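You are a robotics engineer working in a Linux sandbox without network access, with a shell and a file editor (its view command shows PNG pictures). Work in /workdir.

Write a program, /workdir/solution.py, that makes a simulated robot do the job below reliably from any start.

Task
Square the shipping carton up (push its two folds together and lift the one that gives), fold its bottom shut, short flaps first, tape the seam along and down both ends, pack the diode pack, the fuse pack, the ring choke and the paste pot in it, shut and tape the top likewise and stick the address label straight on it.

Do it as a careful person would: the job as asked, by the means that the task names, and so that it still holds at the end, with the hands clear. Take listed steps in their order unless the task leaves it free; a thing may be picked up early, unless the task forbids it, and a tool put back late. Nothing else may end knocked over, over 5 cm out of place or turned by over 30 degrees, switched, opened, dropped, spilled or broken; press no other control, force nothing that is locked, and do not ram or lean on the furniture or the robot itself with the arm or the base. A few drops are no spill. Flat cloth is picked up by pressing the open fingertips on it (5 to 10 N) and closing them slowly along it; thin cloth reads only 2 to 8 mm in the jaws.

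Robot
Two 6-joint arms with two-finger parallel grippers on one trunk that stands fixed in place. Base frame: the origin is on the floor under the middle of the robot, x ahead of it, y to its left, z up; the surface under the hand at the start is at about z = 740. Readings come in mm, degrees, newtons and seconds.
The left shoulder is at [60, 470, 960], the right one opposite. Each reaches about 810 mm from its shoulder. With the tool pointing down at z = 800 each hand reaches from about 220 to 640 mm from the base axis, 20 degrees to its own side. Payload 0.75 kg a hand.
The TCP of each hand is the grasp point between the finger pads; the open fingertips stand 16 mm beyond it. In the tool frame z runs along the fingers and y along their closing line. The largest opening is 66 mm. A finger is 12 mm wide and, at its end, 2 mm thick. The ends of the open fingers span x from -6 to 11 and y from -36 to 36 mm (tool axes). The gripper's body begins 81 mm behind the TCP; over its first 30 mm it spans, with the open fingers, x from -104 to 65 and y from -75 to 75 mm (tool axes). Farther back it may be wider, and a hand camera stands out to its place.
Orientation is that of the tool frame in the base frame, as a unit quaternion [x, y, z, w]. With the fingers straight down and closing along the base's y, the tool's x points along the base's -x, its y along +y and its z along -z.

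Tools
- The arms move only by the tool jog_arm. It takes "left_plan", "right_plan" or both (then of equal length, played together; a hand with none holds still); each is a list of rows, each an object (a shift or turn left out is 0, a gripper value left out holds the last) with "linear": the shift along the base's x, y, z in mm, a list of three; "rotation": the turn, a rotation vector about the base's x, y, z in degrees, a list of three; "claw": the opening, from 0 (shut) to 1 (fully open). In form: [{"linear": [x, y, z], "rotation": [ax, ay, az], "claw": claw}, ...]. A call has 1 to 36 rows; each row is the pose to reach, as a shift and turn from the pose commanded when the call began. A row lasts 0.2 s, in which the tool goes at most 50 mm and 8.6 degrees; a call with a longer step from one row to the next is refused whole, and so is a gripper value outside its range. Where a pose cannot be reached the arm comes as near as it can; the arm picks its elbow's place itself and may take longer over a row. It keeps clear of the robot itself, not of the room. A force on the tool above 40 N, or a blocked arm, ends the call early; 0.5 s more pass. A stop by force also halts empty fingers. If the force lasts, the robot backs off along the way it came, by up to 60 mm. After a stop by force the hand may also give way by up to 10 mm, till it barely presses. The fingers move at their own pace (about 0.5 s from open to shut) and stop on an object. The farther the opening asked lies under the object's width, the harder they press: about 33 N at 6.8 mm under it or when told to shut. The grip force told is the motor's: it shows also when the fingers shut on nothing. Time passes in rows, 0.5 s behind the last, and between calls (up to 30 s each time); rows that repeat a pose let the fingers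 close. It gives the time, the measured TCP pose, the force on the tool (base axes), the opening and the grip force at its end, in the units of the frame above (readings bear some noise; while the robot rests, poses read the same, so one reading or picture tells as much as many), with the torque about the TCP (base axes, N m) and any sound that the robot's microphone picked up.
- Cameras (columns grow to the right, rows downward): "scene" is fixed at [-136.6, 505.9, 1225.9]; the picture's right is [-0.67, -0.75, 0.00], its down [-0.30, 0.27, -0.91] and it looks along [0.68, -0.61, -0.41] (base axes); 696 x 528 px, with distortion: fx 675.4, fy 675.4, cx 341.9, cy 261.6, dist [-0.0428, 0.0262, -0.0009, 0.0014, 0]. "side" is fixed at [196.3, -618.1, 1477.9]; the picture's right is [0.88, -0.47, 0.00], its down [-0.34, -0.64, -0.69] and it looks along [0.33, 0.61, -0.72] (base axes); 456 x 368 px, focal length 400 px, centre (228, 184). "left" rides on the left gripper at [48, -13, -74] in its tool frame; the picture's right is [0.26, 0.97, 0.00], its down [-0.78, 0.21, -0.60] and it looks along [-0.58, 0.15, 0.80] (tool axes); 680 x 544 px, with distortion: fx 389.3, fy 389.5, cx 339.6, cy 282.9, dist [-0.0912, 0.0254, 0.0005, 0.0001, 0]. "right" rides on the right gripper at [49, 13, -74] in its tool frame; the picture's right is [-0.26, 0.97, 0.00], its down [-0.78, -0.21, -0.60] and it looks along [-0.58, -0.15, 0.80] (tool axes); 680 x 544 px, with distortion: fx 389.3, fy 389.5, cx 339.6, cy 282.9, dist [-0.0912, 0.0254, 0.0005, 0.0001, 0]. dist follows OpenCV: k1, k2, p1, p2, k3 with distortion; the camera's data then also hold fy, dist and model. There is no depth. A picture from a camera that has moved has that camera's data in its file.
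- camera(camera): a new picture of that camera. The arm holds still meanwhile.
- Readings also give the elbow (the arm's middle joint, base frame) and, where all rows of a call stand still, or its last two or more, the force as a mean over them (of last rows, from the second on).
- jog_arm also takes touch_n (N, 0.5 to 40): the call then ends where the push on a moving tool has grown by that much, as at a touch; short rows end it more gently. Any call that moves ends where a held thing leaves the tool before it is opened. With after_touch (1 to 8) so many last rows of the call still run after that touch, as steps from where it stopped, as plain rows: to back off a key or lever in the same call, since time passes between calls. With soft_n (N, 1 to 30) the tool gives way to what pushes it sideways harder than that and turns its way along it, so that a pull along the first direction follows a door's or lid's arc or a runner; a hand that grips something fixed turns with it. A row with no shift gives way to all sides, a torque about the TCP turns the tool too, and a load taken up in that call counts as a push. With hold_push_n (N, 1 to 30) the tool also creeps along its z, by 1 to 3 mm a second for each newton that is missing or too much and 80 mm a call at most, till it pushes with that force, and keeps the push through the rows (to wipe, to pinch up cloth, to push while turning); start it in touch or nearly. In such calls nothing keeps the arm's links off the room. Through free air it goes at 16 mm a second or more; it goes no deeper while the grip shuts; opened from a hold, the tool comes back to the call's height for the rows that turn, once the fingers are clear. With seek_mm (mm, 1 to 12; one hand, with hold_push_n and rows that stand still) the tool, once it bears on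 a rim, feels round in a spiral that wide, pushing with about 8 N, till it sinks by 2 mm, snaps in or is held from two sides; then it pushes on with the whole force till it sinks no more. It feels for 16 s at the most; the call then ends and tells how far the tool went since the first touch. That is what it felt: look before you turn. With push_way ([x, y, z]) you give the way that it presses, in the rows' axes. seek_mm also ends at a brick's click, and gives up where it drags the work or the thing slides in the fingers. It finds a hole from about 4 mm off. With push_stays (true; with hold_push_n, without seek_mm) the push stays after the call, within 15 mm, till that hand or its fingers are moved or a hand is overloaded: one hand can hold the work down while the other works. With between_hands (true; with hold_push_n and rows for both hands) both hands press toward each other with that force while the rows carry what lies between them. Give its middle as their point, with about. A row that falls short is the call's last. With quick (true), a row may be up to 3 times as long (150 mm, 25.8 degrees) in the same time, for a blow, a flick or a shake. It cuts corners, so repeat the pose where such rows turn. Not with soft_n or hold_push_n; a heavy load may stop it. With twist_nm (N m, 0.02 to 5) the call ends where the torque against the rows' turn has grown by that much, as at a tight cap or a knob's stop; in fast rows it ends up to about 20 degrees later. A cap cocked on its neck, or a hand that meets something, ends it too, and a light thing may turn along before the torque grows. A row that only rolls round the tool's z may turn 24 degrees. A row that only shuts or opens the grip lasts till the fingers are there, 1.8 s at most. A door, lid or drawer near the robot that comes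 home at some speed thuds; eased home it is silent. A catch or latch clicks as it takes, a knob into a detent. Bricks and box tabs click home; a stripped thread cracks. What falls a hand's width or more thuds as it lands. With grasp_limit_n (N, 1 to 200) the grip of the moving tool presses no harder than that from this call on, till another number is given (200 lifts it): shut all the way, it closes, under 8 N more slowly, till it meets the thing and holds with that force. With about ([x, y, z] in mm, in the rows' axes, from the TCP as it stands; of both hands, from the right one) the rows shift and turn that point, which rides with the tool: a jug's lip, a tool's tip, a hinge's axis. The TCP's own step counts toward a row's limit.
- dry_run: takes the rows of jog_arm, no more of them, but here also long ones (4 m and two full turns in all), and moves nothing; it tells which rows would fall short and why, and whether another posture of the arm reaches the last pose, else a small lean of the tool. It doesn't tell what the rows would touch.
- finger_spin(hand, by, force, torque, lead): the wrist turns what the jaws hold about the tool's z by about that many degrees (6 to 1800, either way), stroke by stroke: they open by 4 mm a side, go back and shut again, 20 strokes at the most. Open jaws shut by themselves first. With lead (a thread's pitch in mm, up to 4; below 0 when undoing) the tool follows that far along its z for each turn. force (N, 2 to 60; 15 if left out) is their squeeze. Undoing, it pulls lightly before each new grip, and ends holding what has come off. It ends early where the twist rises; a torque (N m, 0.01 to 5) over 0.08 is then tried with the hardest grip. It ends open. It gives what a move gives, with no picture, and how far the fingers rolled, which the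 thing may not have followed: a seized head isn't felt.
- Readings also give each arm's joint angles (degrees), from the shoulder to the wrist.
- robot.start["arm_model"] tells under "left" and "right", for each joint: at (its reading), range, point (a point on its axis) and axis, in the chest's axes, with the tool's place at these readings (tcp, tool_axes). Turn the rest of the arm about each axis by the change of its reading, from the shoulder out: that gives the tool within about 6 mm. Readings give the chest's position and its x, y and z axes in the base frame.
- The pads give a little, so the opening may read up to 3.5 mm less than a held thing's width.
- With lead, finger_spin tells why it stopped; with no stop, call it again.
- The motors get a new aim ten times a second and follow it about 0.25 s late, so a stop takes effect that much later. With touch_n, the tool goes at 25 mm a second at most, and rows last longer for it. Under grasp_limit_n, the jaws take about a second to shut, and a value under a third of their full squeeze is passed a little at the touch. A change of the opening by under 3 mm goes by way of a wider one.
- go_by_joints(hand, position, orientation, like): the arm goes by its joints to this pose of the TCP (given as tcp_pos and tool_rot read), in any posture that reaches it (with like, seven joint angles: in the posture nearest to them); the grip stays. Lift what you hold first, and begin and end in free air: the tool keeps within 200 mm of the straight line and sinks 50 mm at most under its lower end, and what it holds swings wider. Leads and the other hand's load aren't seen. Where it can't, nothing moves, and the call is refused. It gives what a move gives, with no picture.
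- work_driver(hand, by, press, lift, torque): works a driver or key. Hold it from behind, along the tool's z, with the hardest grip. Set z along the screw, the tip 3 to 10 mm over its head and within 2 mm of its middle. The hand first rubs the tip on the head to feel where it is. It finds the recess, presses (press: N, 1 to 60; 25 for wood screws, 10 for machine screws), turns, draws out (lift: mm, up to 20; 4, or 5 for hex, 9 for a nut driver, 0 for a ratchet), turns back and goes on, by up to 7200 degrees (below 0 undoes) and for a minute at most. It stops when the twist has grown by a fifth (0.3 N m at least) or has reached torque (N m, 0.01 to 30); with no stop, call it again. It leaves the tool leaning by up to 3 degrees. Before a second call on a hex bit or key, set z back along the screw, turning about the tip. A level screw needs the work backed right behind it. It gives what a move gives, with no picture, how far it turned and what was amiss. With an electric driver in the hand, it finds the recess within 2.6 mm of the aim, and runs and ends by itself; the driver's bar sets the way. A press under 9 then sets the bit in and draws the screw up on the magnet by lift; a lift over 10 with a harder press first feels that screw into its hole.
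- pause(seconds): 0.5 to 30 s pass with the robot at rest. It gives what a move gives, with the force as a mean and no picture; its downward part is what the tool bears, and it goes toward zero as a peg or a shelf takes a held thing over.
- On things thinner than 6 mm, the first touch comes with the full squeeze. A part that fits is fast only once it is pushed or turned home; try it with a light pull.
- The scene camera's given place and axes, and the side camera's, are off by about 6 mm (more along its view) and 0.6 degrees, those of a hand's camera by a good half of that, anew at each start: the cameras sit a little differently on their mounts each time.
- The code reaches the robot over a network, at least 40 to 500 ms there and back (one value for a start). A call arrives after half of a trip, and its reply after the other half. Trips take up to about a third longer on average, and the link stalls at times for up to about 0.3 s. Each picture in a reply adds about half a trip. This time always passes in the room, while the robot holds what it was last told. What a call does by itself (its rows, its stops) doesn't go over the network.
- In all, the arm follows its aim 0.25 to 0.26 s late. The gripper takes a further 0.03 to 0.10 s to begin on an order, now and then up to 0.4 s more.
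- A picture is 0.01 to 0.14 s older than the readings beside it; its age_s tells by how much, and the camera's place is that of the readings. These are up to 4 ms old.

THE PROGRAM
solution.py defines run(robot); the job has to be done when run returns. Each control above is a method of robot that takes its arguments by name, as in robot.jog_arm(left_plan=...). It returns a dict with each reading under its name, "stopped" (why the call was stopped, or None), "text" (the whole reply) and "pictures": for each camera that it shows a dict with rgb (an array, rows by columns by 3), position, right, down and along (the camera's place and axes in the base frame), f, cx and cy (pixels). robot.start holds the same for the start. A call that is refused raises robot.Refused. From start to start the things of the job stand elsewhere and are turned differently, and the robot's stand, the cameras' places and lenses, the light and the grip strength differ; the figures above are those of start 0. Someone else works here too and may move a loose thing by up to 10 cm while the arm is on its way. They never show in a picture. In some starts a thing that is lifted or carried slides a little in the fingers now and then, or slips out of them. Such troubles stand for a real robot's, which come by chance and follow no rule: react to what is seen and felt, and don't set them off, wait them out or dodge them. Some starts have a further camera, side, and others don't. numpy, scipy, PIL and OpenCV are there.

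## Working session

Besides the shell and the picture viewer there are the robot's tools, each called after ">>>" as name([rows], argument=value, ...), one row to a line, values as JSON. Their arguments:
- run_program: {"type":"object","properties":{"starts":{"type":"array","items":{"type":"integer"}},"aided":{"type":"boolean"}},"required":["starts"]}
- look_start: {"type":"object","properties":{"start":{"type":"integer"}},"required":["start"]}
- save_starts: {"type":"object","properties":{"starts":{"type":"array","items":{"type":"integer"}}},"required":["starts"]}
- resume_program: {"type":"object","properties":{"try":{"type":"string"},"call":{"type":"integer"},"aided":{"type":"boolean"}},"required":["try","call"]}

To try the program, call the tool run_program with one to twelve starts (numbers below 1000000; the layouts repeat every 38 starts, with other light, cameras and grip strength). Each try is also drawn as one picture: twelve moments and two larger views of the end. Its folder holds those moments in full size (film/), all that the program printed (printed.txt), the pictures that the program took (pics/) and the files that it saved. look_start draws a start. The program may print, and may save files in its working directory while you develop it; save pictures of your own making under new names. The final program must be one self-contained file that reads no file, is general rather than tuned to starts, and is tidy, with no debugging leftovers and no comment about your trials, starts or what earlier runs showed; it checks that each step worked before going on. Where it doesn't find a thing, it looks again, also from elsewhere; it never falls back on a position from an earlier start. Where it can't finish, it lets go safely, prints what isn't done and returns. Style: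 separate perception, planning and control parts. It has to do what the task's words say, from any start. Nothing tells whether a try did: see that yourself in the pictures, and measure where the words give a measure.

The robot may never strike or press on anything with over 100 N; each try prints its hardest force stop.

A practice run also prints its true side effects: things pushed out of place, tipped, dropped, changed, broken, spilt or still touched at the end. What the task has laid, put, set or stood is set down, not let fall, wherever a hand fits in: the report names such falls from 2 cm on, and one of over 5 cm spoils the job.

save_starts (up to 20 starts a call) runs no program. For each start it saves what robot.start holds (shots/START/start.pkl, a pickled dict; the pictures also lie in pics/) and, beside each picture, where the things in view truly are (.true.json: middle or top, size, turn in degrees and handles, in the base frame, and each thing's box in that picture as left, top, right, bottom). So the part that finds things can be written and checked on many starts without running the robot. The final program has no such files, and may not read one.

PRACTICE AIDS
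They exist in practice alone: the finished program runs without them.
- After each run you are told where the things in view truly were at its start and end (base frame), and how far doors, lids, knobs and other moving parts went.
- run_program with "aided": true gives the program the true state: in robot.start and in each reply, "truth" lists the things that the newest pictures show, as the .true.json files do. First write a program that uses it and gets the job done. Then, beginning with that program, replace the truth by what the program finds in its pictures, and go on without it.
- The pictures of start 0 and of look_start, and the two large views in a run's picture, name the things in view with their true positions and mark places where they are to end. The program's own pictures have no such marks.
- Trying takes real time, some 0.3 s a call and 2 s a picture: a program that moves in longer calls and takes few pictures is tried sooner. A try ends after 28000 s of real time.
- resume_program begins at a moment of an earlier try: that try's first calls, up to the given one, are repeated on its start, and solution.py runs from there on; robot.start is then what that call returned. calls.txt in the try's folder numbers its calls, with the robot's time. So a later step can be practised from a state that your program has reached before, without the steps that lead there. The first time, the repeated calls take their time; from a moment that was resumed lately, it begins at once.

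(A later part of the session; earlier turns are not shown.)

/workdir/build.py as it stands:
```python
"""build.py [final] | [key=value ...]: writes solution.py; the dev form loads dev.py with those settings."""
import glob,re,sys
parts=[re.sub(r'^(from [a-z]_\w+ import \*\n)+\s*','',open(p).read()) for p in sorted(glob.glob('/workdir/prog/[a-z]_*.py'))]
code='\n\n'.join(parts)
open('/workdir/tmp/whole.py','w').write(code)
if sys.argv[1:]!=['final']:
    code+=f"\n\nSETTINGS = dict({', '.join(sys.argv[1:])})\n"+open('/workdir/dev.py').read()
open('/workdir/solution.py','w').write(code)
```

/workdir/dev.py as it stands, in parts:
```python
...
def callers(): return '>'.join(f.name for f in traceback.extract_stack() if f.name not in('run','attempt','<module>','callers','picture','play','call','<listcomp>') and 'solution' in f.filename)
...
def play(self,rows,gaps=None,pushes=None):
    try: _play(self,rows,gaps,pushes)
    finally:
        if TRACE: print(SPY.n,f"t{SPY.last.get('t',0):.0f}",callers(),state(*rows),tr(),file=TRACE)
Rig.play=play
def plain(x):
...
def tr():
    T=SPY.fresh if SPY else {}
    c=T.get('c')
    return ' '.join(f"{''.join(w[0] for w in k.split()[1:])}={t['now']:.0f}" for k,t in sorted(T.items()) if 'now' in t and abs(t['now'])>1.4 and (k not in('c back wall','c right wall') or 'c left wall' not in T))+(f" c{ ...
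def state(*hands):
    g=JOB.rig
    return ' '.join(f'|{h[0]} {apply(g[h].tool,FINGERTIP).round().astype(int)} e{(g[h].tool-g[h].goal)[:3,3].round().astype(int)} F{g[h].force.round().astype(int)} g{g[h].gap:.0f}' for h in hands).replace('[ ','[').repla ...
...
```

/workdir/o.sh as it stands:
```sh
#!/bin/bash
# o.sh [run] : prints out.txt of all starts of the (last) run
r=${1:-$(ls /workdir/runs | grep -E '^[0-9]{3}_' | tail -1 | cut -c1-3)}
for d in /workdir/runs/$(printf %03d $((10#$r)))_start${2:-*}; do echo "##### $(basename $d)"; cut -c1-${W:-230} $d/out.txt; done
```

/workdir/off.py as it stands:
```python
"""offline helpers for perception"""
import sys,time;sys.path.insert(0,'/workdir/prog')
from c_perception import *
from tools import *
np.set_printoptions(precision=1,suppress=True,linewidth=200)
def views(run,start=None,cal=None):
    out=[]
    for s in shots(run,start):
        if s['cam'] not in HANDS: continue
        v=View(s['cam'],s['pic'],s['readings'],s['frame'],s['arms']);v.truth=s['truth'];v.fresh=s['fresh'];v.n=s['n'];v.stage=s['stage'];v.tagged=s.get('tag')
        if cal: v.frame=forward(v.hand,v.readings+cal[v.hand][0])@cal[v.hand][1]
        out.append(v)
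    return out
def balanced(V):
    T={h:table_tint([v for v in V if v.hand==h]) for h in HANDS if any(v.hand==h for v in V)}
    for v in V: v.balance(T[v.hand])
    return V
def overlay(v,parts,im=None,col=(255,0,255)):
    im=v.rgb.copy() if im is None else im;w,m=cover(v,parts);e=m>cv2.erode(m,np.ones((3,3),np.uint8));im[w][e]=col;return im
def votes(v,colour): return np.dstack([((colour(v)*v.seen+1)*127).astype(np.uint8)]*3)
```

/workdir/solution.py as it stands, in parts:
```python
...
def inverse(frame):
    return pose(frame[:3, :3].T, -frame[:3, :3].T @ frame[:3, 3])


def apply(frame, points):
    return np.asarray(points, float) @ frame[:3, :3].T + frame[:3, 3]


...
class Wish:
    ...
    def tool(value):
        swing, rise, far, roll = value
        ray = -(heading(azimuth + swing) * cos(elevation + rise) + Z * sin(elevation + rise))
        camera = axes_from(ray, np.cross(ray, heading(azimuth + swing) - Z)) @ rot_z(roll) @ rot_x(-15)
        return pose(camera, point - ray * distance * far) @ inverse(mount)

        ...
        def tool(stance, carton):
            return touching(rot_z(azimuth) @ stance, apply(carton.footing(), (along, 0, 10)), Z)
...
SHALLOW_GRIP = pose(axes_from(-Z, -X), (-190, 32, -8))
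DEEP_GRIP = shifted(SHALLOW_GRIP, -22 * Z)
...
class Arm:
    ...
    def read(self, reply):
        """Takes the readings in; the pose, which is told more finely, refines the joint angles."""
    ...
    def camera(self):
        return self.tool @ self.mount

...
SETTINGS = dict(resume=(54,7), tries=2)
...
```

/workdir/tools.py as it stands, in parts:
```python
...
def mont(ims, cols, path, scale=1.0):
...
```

>>> resume_program(try="054_start0", call=213, aided=true)

```text
start 0: the program ran to its end; ended at 692 s after 62 calls; force stops 0; side effects: parcel is still touched; picture: runs/055_start0/film.png
truly, at the start (base frame, mm): shipping carton middle [476.0, -103.0, 742.0], turned -80.0 degrees; diode pack middle [593.0, 246.0, 759.0], turned -83.0 degrees; shipping carton inside top [437.0, -110.0, 813.0], turned -80.0 degrees; fuse pack middle [604.0, 150.0, 760.0], turned -83.0 degrees; ring choke middle [517.0, 240.0, 756.0], turned -83.0 degrees; paste pot middle [528.0, 146.0, 760.0], turned -83.0 degrees; address label middle [344.0, 214.0, 815.0], turned -93.0 degrees; label feeder middle [370.0, 213.0, 777.0], turned -93.0 degrees; shipping carton left bottom flap middle [395.0, -87.0, 748.0], turned to 0.0 degrees (shut 90.0, open 0.0); shipping carton front bottom flap middle [396.0, -117.0, 742.0], turned to 0.0 degrees (shut 90.0, open 0.0); shipping carton left wall middle [471.0, -74.0, 748.0], turned to 2.0 degrees (shut 90.0, open 0.0); shipping carton back bottom flap middle [419.0, -255.0, 751.0], turned to 0.0 degrees (shut 90.0, open 0.0); goods tray middle [560.0, 200.0, 746.0], turned -83.0 degrees; shipping carton left top flap middle [548.0, -61.0, 748.0], turned to 0.0 degrees (shut 90.0, open 0.0); shipping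 carton right bottom flap middle [428.0, -284.0, 744.0], turned to -0.0 degrees (shut 90.0, open 0.0); shipping carton back wall middle [499.0, -241.0, 751.0], turned to 178.0 degrees (shut 90.0, open 0.0)
truly, at the end (base frame, mm): shipping carton middle [175.0, -370.0, 844.0], turned -90.0 degrees; diode pack middle [593.0, 246.0, 759.0], turned -83.0 degrees; shipping carton inside top [243.0, -370.0, 890.0], turned -90.0 degrees; fuse pack middle [604.0, 150.0, 760.0], turned -83.0 degrees; ring choke middle [517.0, 240.0, 756.0], turned -83.0 degrees; paste pot middle [528.0, 146.0, 760.0], turned -83.0 degrees; address label middle [344.0, 214.0, 815.0], turned -93.0 degrees; shipping carton back bottom flap middle [284.0, -376.0, 921.0], turned to 52.7 degrees (shut 90.0, open 0.0); shipping carton front bottom flap middle [197.0, -370.0, 914.0], turned to 52.4 degrees (shut 90.0, open 0.0); shipping carton left bottom flap middle [241.0, -307.0, 893.0], turned to 88.7 degrees (shut 90.0, open 0.0); shipping carton right bottom flap middle [244.0, -439.0, 893.0], turned to 88.7 degrees (shut 90.0, open 0.0); shipping carton back wall middle [318.0, -376.0, 856.0], turned to 92.8 degrees (shut 90.0, open 0.0); shipping carton left wall middle [246.0, -271.0, 850.0], turned to 87.2 degrees (shut 90.0, open 0.0); shipping carton right wall middle [246.0, -475.0, 850.0], turned to 87.2 degrees (shut 90.0, open 0.0)
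truly, parts that move: shipping carton left bottom flap turns from 90 (shut) to 0 (open) degrees: 0 at the start, 0 to 115.5 on the way, 88.7 at the end; shipping carton front bottom flap turns from 90 (shut) to 0 (open) degrees: 0 at the start, -0.6 to 90.4 on the way, 52.4 at the end; shipping carton left wall turns from 90 (shut) to 0 (open) degrees: 2 at the start, 2 to 91.7 on the way, 87.2 at the end; shipping carton back bottom flap turns from 90 (shut) to 0 (open) degrees: 0 at the start, -0.6 to 90.4 on the way, 52.7 at the end; shipping carton left top flap turns from 90 (shut) to 0 (open) degrees: 0 at the start, -0.3 to 0 on the way, -0.3 at the end; shipping carton right bottom flap turns from 90 (shut) to 0 (open) degrees: -0 at the start, -0 to 125.8 on the way, 88.7 at the end; shipping carton back wall turns from 90 (shut) to 0 (open) degrees: 178 at the start, 88.3 to 178 on the way, 92.8 at the end; shipping carton right wall turns from 90 (shut) to 0 (open) degrees: 91.7 at the start, 87.1 to 91.7 on the way, 87.2 at the end
```

```bash
cd /workdir && ./o.sh
```

```text
##### 055_start0
== 7 taping the bottom call 213 t558 real 0
224   see mine[ 409 -232  856]y-3 sk90 up[90 90 90 90] -> mine[ 406 -232  856]y-3 sk90 up[90 90 90 90] | true bbf=90 fbf=90 lbf=90 lw=87 rbf=90 c[ 399 -241  856]y-3t90
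the tape does not take
the carton was not found
275 FAILED ("Trouble(Trouble('the carton was not found'))", ['attempt'])
== end call 275 t0 real 191 cpu 6
```

```bash
cd /workdir; cut -c1-250 runs/055_start0/trace.txt | sed -e 's/bbf=90 fbf=90 lbf=90 lw=87 rbf=90//' | head -44
```

```text
214 t561 tape>shut_seam>rest>travel |l [327 371 996] e[1 -1 -1] F[6 -4 1] g66 bbf=53 fbf=53 lbf=89 lw=87 rbf=89 c[ 399 -240  856]y-3t90
215 t564 tape>shut_seam>travel |r [471 -163 972] e[1 0 -2] F[-12 -9 -4] g66 bbf=53 btf=2 fbf=53 lbf=89 lw=87 rbf=89 c[ 399 -240  856]y-3t90
217 t566 tape>shut_seam>settle |r [471 -164 972] e[1 -1 -2] F[4 2 -3] g66 bbf=53 btf=2 fbf=53 lbf=89 lw=87 rbf=89 c[ 399 -240  856]y-3t90
218 t567 tape>shut_seam>settle |r [469 -163 975] e[-1 0 1] F[5 4 -3] g66 bbf=53 btf=2 fbf=53 lbf=89 lw=87 rbf=89 c[ 399 -240  856]y-3t90
219 t571 tape>shut_seam>move |r [467 -160 904] e[-3 3 0] F[-2 -2 11] g65 bbf=90 bw=93 fbf=90 lbf=90 rbf=90 rw=87 c[ 399 -240  856]y-3t90
220 t576 tape>shut_seam>press_top>travel |l [355 -157 937] e[-5 1 -1] F[-6 14 -1] g66  c[ 399 -240  856]y-3t90
221 t578 tape>shut_seam>press_top>move |l [358 -160 907] e[-2 -1 -1] F[-4 7 17] g66  c[ 399 -241  856]y-3t90
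222 t580 tape>shut_seam>move |r [468 -161 973] e[-2 2 -2] F[2 1 -5] g66  c[ 399 -241  856]y-3t90
223 t584 tape>see>see_carton>look>travel |r [270 -281 1115] e[-3 3 3] F[5 4 5] g66  c[ 399 -241  856]y-3t90
225 t587 tape>fetch_gun>find>look>travel |r [369 -469 980] e[-1 0 2] F[1 0 4] g66  c[ 399 -241  856]y-3t90
227 t590 tape>fetch_gun>travel |r [434 -488 830] e[1 0 5] F[-6 1 2] g48  c[ 399 -241  856]y-3t90
229 t592 tape>fetch_gun>move |r [430 -488 744] e[-3 0 -2] F[1 -1 4] g48  c[ 399 -241  856]y-3t90
230 t594 tape>fetch_gun>settle |r [434 -488 746] e[1 0 1] F[-6 0 -1] g48  c[ 399 -241  856]y-3t90
231 t595 tape>fetch_gun>close>stay |r [434 -489 746] e[1 0 1] F[-1 1 1] g22  c[ 399 -241  856]y-3t90
232 t599 tape>fetch_gun>move |r [480 -338 858] e[1 -2 0] F[-13 -1 -3] g22 bbf=90 fbf=90 ftf=2 lbf=90 lw=87 rbf=90 c[ 399 -241  856]y-3t90
233 t602 tape>fetch_gun>move |r [531 -496 944] e[3 0 -2] F[-8 5 -1] g22  c[ 399 -241  856]y-3t90
234 t604 tape>fetch_gun>move |r [461 -470 941] e[2 0 -2] F[ 8 -4 -10] g22  c[ 399 -241  856]y-3t90
235 t606 tape>fetch_gun>stay |r [460 -470 944] e[2 0 1] F[6 -3 -6] g29  c[ 399 -241  856]y-3t90
236 t607 tape>fetch_gun>settle |r [458 -469 946] e[0 1 2] F[2 -1 1] g29  c[ 399 -241  856]y-3t90
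237 t608 tape>fetch_gun>settle |r [458 -469 942] e[0 1 -2] F[2 -1 3] g29  c[ 399 -241  856]y-3t90
238 t609 tape>fetch_gun>settle |r [460 -470 945] e[1 0 1] F[0 0 -6] g29  c[ 399 -241  856]y-3t90
239 t611 tape>fetch_gun>move |r [465 -451 942] e[-1 -1 -2] F[6 -6 -2] g30  c[ 399 -241  856]y-3t90
240 t613 tape>fetch_gun>close>stay |r [466 -450 943] e[0 -1 -1] F[4 -2 0] g28  c[ 399 -241  856]y-3t90
241 t615 tape>fetch_gun>move |r [521 -471 994] e[1 -2 1] F[-8 4 -1] g22  c[ 399 -241  856]y-3t90
242 t618 tape>roll_tape>move |r [559 -233 1066] e[-2 0 1] F[-13 -1 -3] g22  c[ 399 -241  856]y-3t90
243 t620 tape>roll_tape>roll>move |r [562 -122 1066] e[0 0 1] F[-12 -3 -3] g22  c[ 399 -241  856]y-3t90
244 t622 tape>roll_tape>roll>move |r [546 -124 1061] e[3 -2 -4] F[12  1 -10] g22  c[ 399 -241  856]y-3t90
245 t624 tape>roll_tape>roll>move |r [546 -124 1061] e[3 -2 -4] F[17 2 -9] g22  c[ 399 -241  856]y-3t90
246 t625 tape>roll_tape>roll>move |r [546 -124 1061] e[2 -2 -4] F[13 2 -8] g22  c[ 399 -241  856]y-3t90
247 t626 tape>roll_tape>roll>move |r [544 -123 1061] e[1 -1 -4] F[19 3 -8] g22  c[ 399 -241  856]y-3t90
248 t627 tape>roll_tape>roll>move |r [543 -121 1061] e[0 0 -4] F[15 0 -9] g23  c[ 399 -241  856]y-3t90
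249 t630 tape>roll_tape>roll>move |r [542 -117 1104] e[-1 4 -2] F[9 1 -7] g23  c[ 399 -241  856]y-3t90
250 t632 recover>withdraw>move |r [530 -105 1146] e[-13 17 -5] F[3 1 -9] g22  c[ 399 -241  856]y-3t90
251 t634 recover>withdraw>stay |l [359 -162 911] e[1 -2 4] F[-5 12 5] g66 bbf=86 fbf=86 lbf=90 lw=87 rbf=90 c[ 399 -242  856]y-3t90
252 t635 recover>withdraw>move |l [350 -146 942] e[1 -2 -6] F[ 8 -17 -2] g66 bbf=53 fbf=53 lbf=89 lw=88 rbf=89 c[ 399 -241  856]y-3t90
253 t640 recover>return_gun>move |r [533 -476 988] e[-4 -1 -3] F[-8 5 -1] g22 bbf=53 fbf=53 lbf=89 lw=88 rbf=89 c[ 288 -345  856]y-80t90
254 t646 recover>return_gun>move |r [480 -326 846] e[0 -3 -1] F[15 0 -6] g22 bbf=53 lbf=89 lw=88 rbf=89 c[ 285 -347  856]y-79t90
255 t650 recover>return_gun>move |r [426 -446 753] e[6 1 5] F[11 3 1] g22 bbf=53 btf=6 lbf=89 lw=87 rbf=89 c[ 175 -369  844]y-90t85
256 t651 recover>return_gun>stay |r [421 -449 750] e[2 -2 3] F[6 1 -2] g46 bbf=53 btf=3 lbf=89 lw=87 rbf=89 c[ 175 -370  844]y-90t85
257 t653 recover>return_gun>leave>move |r [432 -450 826] e[4 -4 -1] F[1 0 -6] g46 bbf=53 btf=3 lbf=89 lw=87 rbf=89 c[ 175 -370  844]y-90t85
258 t655 recover>return_gun>find>look>travel |r [368 -471 980] e[-2 -1 2] F[8 0 0] g66 bbf=53 btf=3 fbf=52 lbf=89 lw=87 rbf=89 c[ 175 -370  844]y-90t85
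260 t660 recover>see>see_carton>look>travel |l [326  17 1102] e[2 -2 -5] F[10 -11  3] g66 bbf=53 btf=3 bw=93 fbf=52 lbf=89 rbf=89 rw=87 c[ 175 -370  844]y-90t85
262 t663 recover>see>see_carton>look>travel |r [275 -285 1112] e[3 -1 0] F[1 0 -4] g66 bbf=53 btf=3 fbf=52 lbf=89 lw=87 rbf=89 c[ 175 -370  844]y-90t85
264 t666 recover>see>see_carton>look>travel |l [259 -76 1076] e[-1 -2 2] F[-2 10 -4] g66 bbf=53 btf=3 fbf=52 lbf=89 lw=87 rbf=89 c[ 175 -370  844]y-90t85
```

View /workdir/runs/055_start0/film.png

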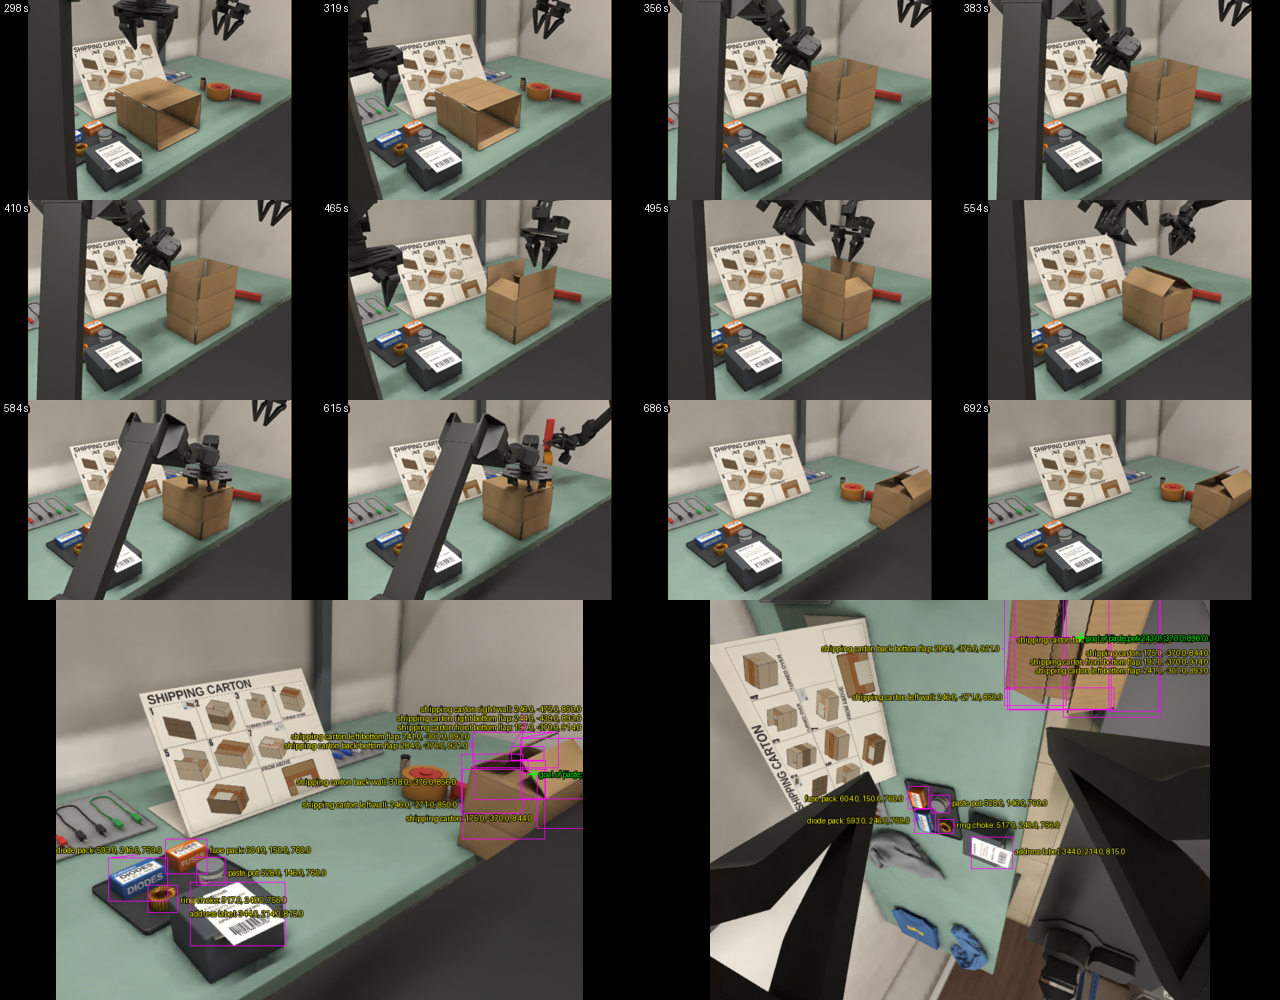

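```bash
cd /workdir && python - <<'E'
s=open('dev.py').read()
s=s.replace("""state(*rows),tr(),file=TRACE)
""","""state(*rows),tr(),things(),file=TRACE)
        if any(k in callers() for k in SETTINGS.get('snap',())) and 'settle' not in callers(): snap()
def snap():
    for cam in SETTINGS.get('cams',('side',)):
        try: cv2.imwrite(f'snap_{SPY.n:03d}_{cam}.png',SPY.camera(camera=cam)['pictures'][cam]['rgb'][...,::-1])
        except SPY.Refused: pass
def things():
    out=''
    for a in JOB.rig.arms.values():
        name=a.held[0] if a.held else 'gun' if a.hand=='right' and 'gun' in callers() else None
        t=SPY.fresh.get({'gun':'red tape gun','label':'address label'}.get(name,name))
        if t: out+=f" {name}:{np.array(t['centre'],int)}y{t['yaw']:.0f}t{t['tilt']} intool{apply(inverse(a.tool),t['centre']).round().astype(int)}"+(f" M{(a.moment@a.tool[:3,:3])[2]:.2f}" if name=='gun' else '')
    return out+(' RIP' if 'rip' in SPY.last['text'] else '')
""")
s=s.replace("""if 'now' in t and abs(t['now'])>1.4 and""","""if 'now' in t and abs(t['now'])>1.4 and abs(t['now']-90)>3.5 and""")
open('dev.py','w').write(s)
open('sn.py','w').write('''"""sn.py run start first last [scale] [cols] [crop l t r b]: montage of snaps"""
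import sys,glob,cv2
from tools import *
a=sys.argv[1:];F=[f for f in sorted(glob.glob(f'runs/{int(a[0]):03d}_start{a[1]}/snap_*')) if int(a[2])<=int(f.split('snap_')[1][:3])<=int(a[3])]
ims=[]
for f in F:
    im=cv2.imread(f)[...,::-1]
    if len(a)>6: l,t,r,b=map(int,a[6:10]);im=im[t:b,l:r]
    else: im=cv2.resize(im,(456,368))
    im=im.copy();cv2.putText(im,f.split('snap_')[1][:3],(3,14),0,.5,(255,255,0),1);ims.append(im)
mont(ims,int(a[5]) if len(a)>5 else 4,'tmp/a.png',float(a[4]) if len(a)>4 else .7)
''')
E
python - <<'E'
from off import *
for g in (SHALLOW_GRIP,DEEP_GRIP): print(apply(inverse(g),(-142.6,47.5,0)))
E
python build.py "resume=(54,7)" once=1 until=8 "snap=('fetch_gun>move','fetch_gun>stay','close','roll>')" "cams=('side',)"; grep -n "gap\|claw" runs/044_start0/solution.py | cut -c1-260 | head; cut -c1-260 runs/044_start0/out.txt | tail -22
```

```text
7:        if g.r and g.R.gap>25: break
15:    g.held['right']=np.zeros((0,4));g.path(right=P[0],claw=dict(right=.55),hold=3);H2=sh(H,[0,0,-22]);P=way(H2);g.path(right=P[0],step=6);g.settle('right');g.pic('right')
16:    g.path(right=P[0],claw=dict(right=0),hold=4);g.rep('shut','right');g.pic('right');t.H=H2;g.held['right']=gun_balls(H2)
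250 !! ['heard: rip']
250 4 hand [78.  2. 13.] 67 slip [8. 3. 1.] F [ 2.  4. -3.] Mz 0.45 21.7 ([407.0, -196.0, 856.0], -3.0) 90.3 90.2
251 6 hand [78.  2. 12.] 66 slip [7. 3. 2.] F [0. 1. 5.] Mz 0.7 21.7 ([407.0, -196.0, 856.0], -3.0) 90.3 90.2
252 8 hand [79.  3.  9.] 65 slip [8. 5. 2.] F [0. 1. 1.] Mz 0.76 21.7 ([407.0, -196.0, 856.0], -3.0) 90.3 90.2
253 9 hand [80.  3.  7.] 65 slip [6. 5. 2.] F [-0. -0.  4.] Mz 0.91 21.8 ([407.0, -196.0, 856.0], -3.0) 90.3 90.2
254 10 hand [82.  4.  4.] 64 slip [6. 6. 1.] F [-0.  0.  4.] Mz 1.04 21.9 ([407.0, -196.0, 856.0], -3.0) 90.3 90.2
255 11 hand [83.  3.  3.] 63 slip [6. 6. 2.] F [ 1. -1.  4.] Mz 1.03 22.0 ([407.0, -196.0, 856.0], -3.0) 90.3 90.2
257 !! ['heard: snap']
257 off hand [162.   2.  56.] 2 slip [8. 2. 2.] F [-7. -4. -6.] Mz -0.15 21.5 ([407.0, -196.0, 856.0], -3.0) 90.3 90.2
260 half hand [ -44.  332. -138.] 37 slip [10. -3.  4.] F [11.  2. -6.] Mz -0.32 21.5 ([407.0, -196.0, 856.0], -3.0) 90.3 90.2
261 down hand [  26.  337. -138.] 90 slip [ 8. -2.  3.] F [4. 1. 5.] Mz -0.0 21.5 ([407.0, -196.0, 856.0], -3.0) 90.2 90.2
268 settle 3 [array([1.9, 0.1])]
270 shut | r e[ 0 -1 -2] F[-1 -2  4] gap16 bbf=90.2 btf=-1.0 fbf=90.2 ftf=2.0 lbf=89.9 lw=87.2 rbf=89.9 red tape gun[305.0, -330.0, 769.0]y-47.0t0
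276 back hand [174.  -0.  56.] -1 slip [9. 2. 5.] F [ 2.  0. -9.] Mz -0.03 15.8 ([407.0, -196.0, 856.0], -3.0) 90.2 90.1
279 4 hand [77. -1. 15.] 66 slip [10.  3.  4.] F [-1.  0.  5.] Mz 0.41 15.9 ([407.0, -196.0, 856.0], -3.0) 90.2 90.1
280 6 hand [78. -1. 13.] 66 slip [11.  4.  4.] F [1. 2. 1.] Mz 0.82 15.9 ([407.0, -196.0, 856.0], -3.0) 90.2 90.1
281 8 hand [78. -1. 13.] 66 slip [10.  4.  4.] F [0. 2. 7.] Mz 1.05 15.9 ([407.0, -196.0, 856.0], -3.0) 90.2 90.1
282 10 hand [79. -1. 11.] 65 slip [10.  5.  4.] F [ 0. -1.  7.] Mz 1.31 16.0 ([407.0, -196.0, 856.0], -3.0) 90.2 90.1
283 12 hand [82. -1.  8.] 64 slip [10.  6.  4.] F [ 0. -0.  4.] Mz 1.44 16.8 ([407.0, -196.0, 856.0], -3.0) 90.2 90.1
284 14 hand [86. -1.  3.] 63 slip [9. 8. 4.] F [0. 3. 6.] Mz 1.52 17.7 ([407.0, -196.0, 856.0], -3.0) 90.2 90.1
285 16 hand [89. -1. -1.] 61 slip [9. 9. 4.] F [-1.  2.  8.] Mz 1.52 18.4 ([407.0, -196.0, 856.0], -3.0) 90.2 90.1
287 off hand [164.   0.  58.] 2 slip [10.  3.  4.] F [-7. -5. -4.] Mz -0.19 15.8 ([407.0, -196.0, 856.0], -3.0) 90.2 90.1Traceback (most recent call last):
  File "<stdin>", line 2, in <module>
NameError: name 'SHALLOW_GRIP' is not defined
```

>>> resume_program(try="054_start0", call=213, aided=true)

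```text
start 0: the program ran to its end; ended at 712 s after 85 calls; force stops 0; side effects: none; picture: runs/056_start0/film.png
truly, at the start (base frame, mm): shipping carton middle [476.0, -103.0, 742.0], turned -80.0 degrees; diode pack middle [593.0, 246.0, 759.0], turned -83.0 degrees; shipping carton inside top [437.0, -110.0, 813.0], turned -80.0 degrees; fuse pack middle [604.0, 150.0, 760.0], turned -83.0 degrees; ring choke middle [517.0, 240.0, 756.0], turned -83.0 degrees; paste pot middle [528.0, 146.0, 760.0], turned -83.0 degrees; address label middle [344.0, 214.0, 815.0], turned -93.0 degrees; label feeder middle [370.0, 213.0, 777.0], turned -93.0 degrees; shipping carton left bottom flap middle [395.0, -87.0, 748.0], turned to 0.0 degrees (shut 90.0, open 0.0); shipping carton front bottom flap middle [396.0, -117.0, 742.0], turned to 0.0 degrees (shut 90.0, open 0.0); shipping carton left wall middle [471.0, -74.0, 748.0], turned to 2.0 degrees (shut 90.0, open 0.0); shipping carton back bottom flap middle [419.0, -255.0, 751.0], turned to 0.0 degrees (shut 90.0, open 0.0); goods tray middle [560.0, 200.0, 746.0], turned -83.0 degrees; shipping carton left top flap middle [548.0, -61.0, 748.0], turned to 0.0 degrees (shut 90.0, open 0.0); shipping carton right bottom flap middle [428.0, -284.0, 744.0], turned to -0.0 degrees (shut 90.0, open 0.0); shipping carton back wall middle [499.0, -241.0, 751.0], turned to 178.0 degrees (shut 90.0, open 0.0)
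truly, at the end (base frame, mm): shipping carton middle [398.0, -231.0, 856.0], turned -3.0 degrees; diode pack middle [593.0, 246.0, 759.0], turned -83.0 degrees; shipping carton inside top [401.0, -159.0, 896.0], turned -3.0 degrees; fuse pack middle [604.0, 150.0, 760.0], turned -83.0 degrees; ring choke middle [517.0, 240.0, 756.0], turned -83.0 degrees; paste pot middle [528.0, 146.0, 760.0], turned -83.0 degrees; address label middle [344.0, 214.0, 815.0], turned -93.0 degrees; shipping carton back bottom flap middle [410.0, -123.0, 902.0], turned to 90.3 degrees (shut 90.0, open 0.0); shipping carton left bottom flap middle [339.0, -157.0, 898.0], turned to 89.9 degrees (shut 90.0, open 0.0); shipping carton front bottom flap middle [400.0, -195.0, 902.0], turned to 90.1 degrees (shut 90.0, open 0.0); shipping carton back wall middle [412.0, -88.0, 856.0], turned to 92.7 degrees (shut 90.0, open 0.0); shipping carton left wall middle [303.0, -153.0, 856.0], turned to 87.3 degrees (shut 90.0, open 0.0); shipping carton right bottom flap middle [471.0, -161.0, 898.0], turned to 89.9 degrees (shut 90.0, open 0.0); shipping carton right wall middle [506.0, -164.0, 856.0], turned to 87.3 degrees (shut 90.0, open 0.0); shipping carton back top flap middle [412.0, -88.0, 775.0], turned to 1.3 degrees (shut 90.0, open 0.0); shipping carton left top flap middle [303.0, -153.0, 779.0], turned to 0.0 degrees (shut 90.0, open 0.0)
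truly, parts that move: shipping carton left bottom flap turns from 90 (shut) to 0 (open) degrees: 0 at the start, 0 to 90 on the way, 89.9 at the end; shipping carton front bottom flap turns from 90 (shut) to 0 (open) degrees: 0 at the start, 0 to 90.3 on the way, 90.1 at the end; shipping carton left wall turns from 90 (shut) to 0 (open) degrees: 2 at the start, 2 to 87.3 on the way, 87.3 at the end; shipping carton back bottom flap turns from 90 (shut) to 0 (open) degrees: 0 at the start, 0 to 90.3 on the way, 90.3 at the end; shipping carton left top flap turns from 90 (shut) to 0 (open) degrees: 0 at the start, 0 to 0 on the way, 0 at the end; shipping carton right bottom flap turns from 90 (shut) to 0 (open) degrees: -0 at the start, -0 to 90 on the way, 89.9 at the end; shipping carton back wall turns from 90 (shut) to 0 (open) degrees: 178 at the start, 92.7 to 178 on the way, 92.7 at the end; shipping carton back top flap turns from 90 (shut) to 0 (open) degrees: 1.9 at the start, 0.2 to 3.1 on the way, 1.3 at the end
```

```bash
cd /workdir && ./o.sh; cut -c1-250 runs/056_start0/trace.txt | tail -n +11; python sn.py 56 0 230 260 1.0 5 170 20 430 260
```

```text
##### 056_start0
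== 7 taping the bottom call 213 t558 real 0
224   see mine[ 409 -232  856]y-3 sk90 up[90 90 90 90] -> mine[ 406 -232  856]y-3 sk90 up[90 90 90 90] | true  c[ 399 -241  856]y-3t90
268 !! ['heard: rip, rip']
275 !! ['heard: snap']
281 !! ['heard: rip, rip']
283 !! ['heard: snap']
298   see mine[ 406 -232  856]y-3 sk90 up[90 90 90 90] -> mine[ 404 -224  856]y-3 sk90 up[90 90 92 92] | true  c[ 398 -231  856]y-3t90
298 FAILED ("Trouble('the seam is not taped shut')", ['tape'])
== end call 298 t0 real 305 cpu 7
227 t590 tape>fetch_gun>travel |r [434 -488 829] e[1 0 4] F[-6 1 2] g48  c[ 399 -241  856]y-3t90  gun:[ 466 -466  769]y15t0 intool[-34  13  77] M-0.01 RIP
229 t592 tape>fetch_gun>move |r [429 -488 743] e[-4 0 -2] F[-1 0 4] g48  c[ 399 -241  856]y-3t90  gun:[ 466 -466  769]y15t0 intool[-38  11 -10] M-0.05 RIP
231 t594 tape>fetch_gun>settle |r [436 -488 746] e[3 0 1] F[-3 0 -2] g48  c[ 399 -241  856]y-3t90  gun:[ 466 -466  769]y15t0 intool[-32  13  -7] M0.05 RIP
232 t595 tape>fetch_gun>settle |r [432 -489 745] e[-1 -1 0] F[9 0 -6] g48  c[ 399 -241  856]y-3t90  gun:[ 466 -466  769]y15t0 intool[-36  12  -8] M0.04 RIP
233 t596 tape>fetch_gun>settle |r [436 -489 748] e[3 0 2] F[-8 1 2] g48  c[ 399 -241  856]y-3t90  gun:[ 466 -466  769]y15t0 intool[-32  13  -5] M-0.05 RIP
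234 t598 tape>fetch_gun>close>stay |r [437 -488 748] e[3 0 3] F[-6 0 1] g22  c[ 399 -241  856]y-3t90  gun:[ 467 -467  769]y16t0 intool[-32  12  -5] M-0.01 RIP
236 t601 tape>fetch_gun>move |r [483 -337 859] e[3 -2 1] F[-12 -1 -3] g22  c[ 399 -241  856]y-3t90  gun:[ 523 -370  851]y-48t35 intool[-45   7  -5] M0.00 RIP
238 t605 tape>fetch_gun>move |r [530 -497 945] e[2 -1 0] F[-7 4 -1] g22  c[ 399 -241  856]y-3t90  gun:[ 531 -531  900]y117t91 intool[-42  13 -15] M0.13 RIP
240 t608 tape>fetch_gun>move |r [461 -469 940] e[2 1 -3] F[ 8 -3 -10] g22  c[ 399 -241  856]y-3t90  gun:[ 476 -508  904]y-18t91 intool[-41  13 -15] M0.25 RIP
242 t609 tape>fetch_gun>stay |r [460 -469 942] e[2 1 -2] F[4 -2 -7] g28  c[ 399 -241  856]y-3t90  gun:[ 479 -508  902]y-19t90 intool[-45  14 -14] M0.04 RIP
244 t610 tape>fetch_gun>settle |r [459 -469 947] e[1 1 3] F[8 -4 -7] g28  c[ 399 -241  856]y-3t90  gun:[ 479 -508  902]y-19t90 intool[-50  13 -14] M0.05 RIP
245 t612 tape>fetch_gun>settle |r [457 -470 944] e[-1 0 0] F[2 0 2] g28  c[ 399 -241  856]y-3t90  gun:[ 477 -507  902]y-19t90 intool[-48  13 -12] M-0.02 RIP
246 t614 tape>fetch_gun>move |r [465 -451 944] e[-1 -2 0] F[7 -6 -6] g28  c[ 399 -241  856]y-3t90  gun:[ 482 -495  903]y-32t86 intool[-46  14 -19] M0.06 RIP
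248 t616 tape>fetch_gun>close>stay |r [465 -450 944] e[-1 -1 0] F[5 -4 0] g22  c[ 399 -241  856]y-3t90  gun:[ 481 -494  903]y-32t85 intool[-46  13 -20] M0.11 RIP
250 t618 tape>fetch_gun>move |r [521 -471 995] e[2 -2 2] F[-9 4 -1] g22  c[ 399 -241  856]y-3t90  gun:[ 525 -510  946]y-67t86 intool[-47  12 -20] M0.08 RIP
252 t622 tape>roll_tape>move |r [561 -233 1068] e[0 -1 3] F[-12  0 -3] g22  c[ 399 -241  856]y-3t90  gun:[ 577 -268 1019]y-52t86 intool[-47  13 -19] M0.09 RIP
253 t624 tape>roll_tape>roll>move |r [562 -122 1068] e[0 0 3] F[-13 -5 -4] g22  c[ 399 -241  856]y-3t90  gun:[ 579 -158 1019]y-47t86 intool[-47  14 -19] M0.05 RIP
255 t626 tape>roll_tape>settle |r [562 -122 1066] e[0 0 1] F[-12 -3 -4] g22  c[ 399 -241  856]y-3t90  gun:[ 579 -157 1017]y-52t86 intool[-47  15 -19] M0.12 RIP
256 t627 tape>roll_tape>roll>move |r [546 -125 1060] e[4 -4 -5] F[19 3 -9] g22  c[ 399 -241  856]y-3t90  gun:[ 564 -160 1011]y-41t87 intool[-47  17 -18] M-0.49 RIP
258 t629 tape>roll_tape>roll>move |r [545 -125 1059] e[3 -4 -5] F[11 1 -8] g22  c[ 399 -241  856]y-3t90  gun:[ 563 -160 1010]y-38t87 intool[-47  17 -18] M-0.83 RIP
260 t632 tape>roll_tape>roll>move |r [543 -120 1105] e[0 1 -1] F[6 1 -9] g22  c[ 399 -241  856]y-3t90  gun:[ 560 -154 1054]y-33t88 intool[-48  18 -18] M-0.47 RIP
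262 t634 tape>roll_tape>roll>move |r [538 -120 1121] e[0 1 -5] F[2 3 -9] g22  c[ 399 -241  856]y-3t90  gun:[ 556 -154 1071]y-21t88 intool[-48  16 -17] M0.18 RIP
264 t637 tape>roll_tape>roll>move |r [520 -121 1117] e[1 -2 -7] F[15 4 -6] g22  c[ 399 -241  856]y-3t90  gun:[ 538 -155 1068]y-24t88 intool[-48  17 -16] M0.10 RIP
266 t638 tape>roll_tape>roll>move |r [519 -121 1111] e[0 -1 -2] F[2 0 4] g22  c[ 399 -241  856]y-3t90  gun:[ 537 -155 1061]y-18t89 intool[-48  16 -17] M0.17 RIP
268 t642 tape>roll_tape>roll>move |r [434 -117 1111] e[2 -2 -2] F[10 2 -2] g22  c[ 399 -241  856]y-3t90  gun:[ 453 -150 1061]y-23t88 intool[-48  16 -16] M0.07 RIP
270 t645 tape>roll_tape>move |l [351 -158 950] e[1 0 -9] F[1 -2 -7] g66 btf=3 c[ 399 -238  856]y-3t90  gun:[ 451 -149 1061]y-23t88 intool[-48  16 -16] M0.11 RIP
271 t647 tape>roll_tape>press_top>travel |l [406 -106 937] e[4 2 -1] F[0 0 4] g0 btf=3 c[ 399 -238  856]y-3t90  gun:[ 451 -149 1061]y-23t88 intool[-48  16 -16] M0.11 RIP
272 t650 tape>roll_tape>press_top>move |l [402 -108 908] e[0 0 -1] F[2 -3 14] g0 ftf=2 c[ 398 -242  856]y-3t90  gun:[ 451 -149 1061]y-24t88 intool[-48  16 -16] M0.09 RIP
273 t656 tape>roll_tape>roll>move |r [289 -110 1098] e[1 -1 -1] F[8 2 -2] g22 ftf=2 c[ 398 -241  856]y-3t90  gun:[ 327 -142 1063]y-7t88 intool[-47  16 -14] M-0.18 RIP
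275 t662 tape>roll_tape>roll>move |r [162 -104 1044] e[-3 -2 -3] F[4 7 -7] g22  c[ 398 -241  856]y-3t90  gun:[ 210 -134 1029]y-5t88 intool[-46  17 -11] M0.31 RIP
277 t666 tape>roll_tape>roll>move |r [136 -103 1016] e[0 -2 -4] F[0 1 3] g22  c[ 398 -241  856]y-3t90  gun:[ 185 -133 1003]y-6t87 intool[-47  16 -11] M0.31 RIP
279 t669 tape>roll_tape>roll>move |r [151 -103 1015] e[2 -1 -5] F[-8 -5 0] g22  c[ 399 -241  856]y-3t90  gun:[ 200 -135 1003]y-7t88 intool[-47  14 -14] M0.72 RIP
281 t672 tape>roll_tape>roll>move |r [153 -104 986] e[4 -2 -4] F[-2 1 4] g22  c[ 399 -241  856]y-3t90  gun:[ 201 -137  973]y-8t88 intool[-47  14 -14] M0.84 RIP
283 t678 tape>roll_tape>roll>move |r [254 -107 1050] e[-3 0 -2] F[-8 -3 -2] g22  c[ 399 -241  856]y-3t90  gun:[ 283 -140 1008]y-15t87 intool[-48  12 -16] M0.48 RIP
285 t680 tape>roll_tape>roll>move |r [238 -108 1160] e[-1 -2 -1] F[3 1 -9] g22  c[ 399 -241  856]y-3t90  gun:[ 258 -139 1111]y-26t87 intool[-49  13 -14] M0.22 RIP
287 t682 tape>leave>move |l [390 -69 946] e[1 -2 -5] F[10 -12 -1] g0  c[ 398 -231  856]y-3t90  gun:[ 258 -140 1112]y-24t87 intool[-49  12 -14] M0.12 RIP
288 t688 tape>return_gun>move |r [536 -477 990] e[0 -2 -1] F[-9 5 -2] g22  c[ 398 -231  856]y-3t90  gun:[ 536 -513  937]y160t90 intool[-50  12 -18] M0.02 RIP
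289 t694 tape>return_gun>move |r [480 -325 844] e[0 -1 -4] F[14 1 -5] g22  c[ 398 -231  856]y-3t90  gun:[ 521 -370  836]y-56t30 intool[-50   6 -14] M0.26 RIP
290 t698 tape>return_gun>move |r [416 -445 747] e[-3 2 -1] F[8 3 -3] g22  c[ 398 -231  856]y-3t90  gun:[ 462 -433  769]y2t0 intool[-40   9 -12] M0.07 RIP
291 t700 tape>return_gun>stay |r [418 -448 746] e[-2 -1 -1] F[2 0 -5] g46  c[ 398 -231  856]y-3t90  gun:[ 462 -432  769]y2t0 intool[-39  13 -12] M0.06 RIP
292 t702 tape>return_gun>leave>move |r [425 -448 825] e[-4 -2 -2] F[0 0 -5] g46  c[ 398 -231  856]y-3t90  gun:[ 462 -432  769]y2t0 intool[-41  14  67] M-0.06 RIP
293 t704 tape>return_gun>find>look>travel |r [367 -473 975] e[-3 -2 -3] F[8 1 0] g66  c[ 398 -231  856]y-3t90  RIP
295 t708 tape>see>see_carton>look>travel |l [323  18 1107] e[0 -1 -1] F[3 -5 -2] g66  c[ 398 -231  856]y-3t90  RIP
297 t712 tape>see>see_carton>look>travel |r [269 -286 1111] e[-2 -1 -1] F[1 0 -5] g66  c[ 398 -231  856]y-3t90  RIP
```

```bash
cd /workdir && sed -i "s/' RIP' if 'rip' in SPY.last\['text'\] else ''/''.join(' '+l for l in SPY.last['text'].splitlines() if l.startswith('heard'))/" dev.py; python sn.py 56 0 236 290 1.0 6 150 60 400 300; cp tmp/a.png tmp/b.png; python sv.py 56 0 294 300 0.9
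```

```text
(no output)
```

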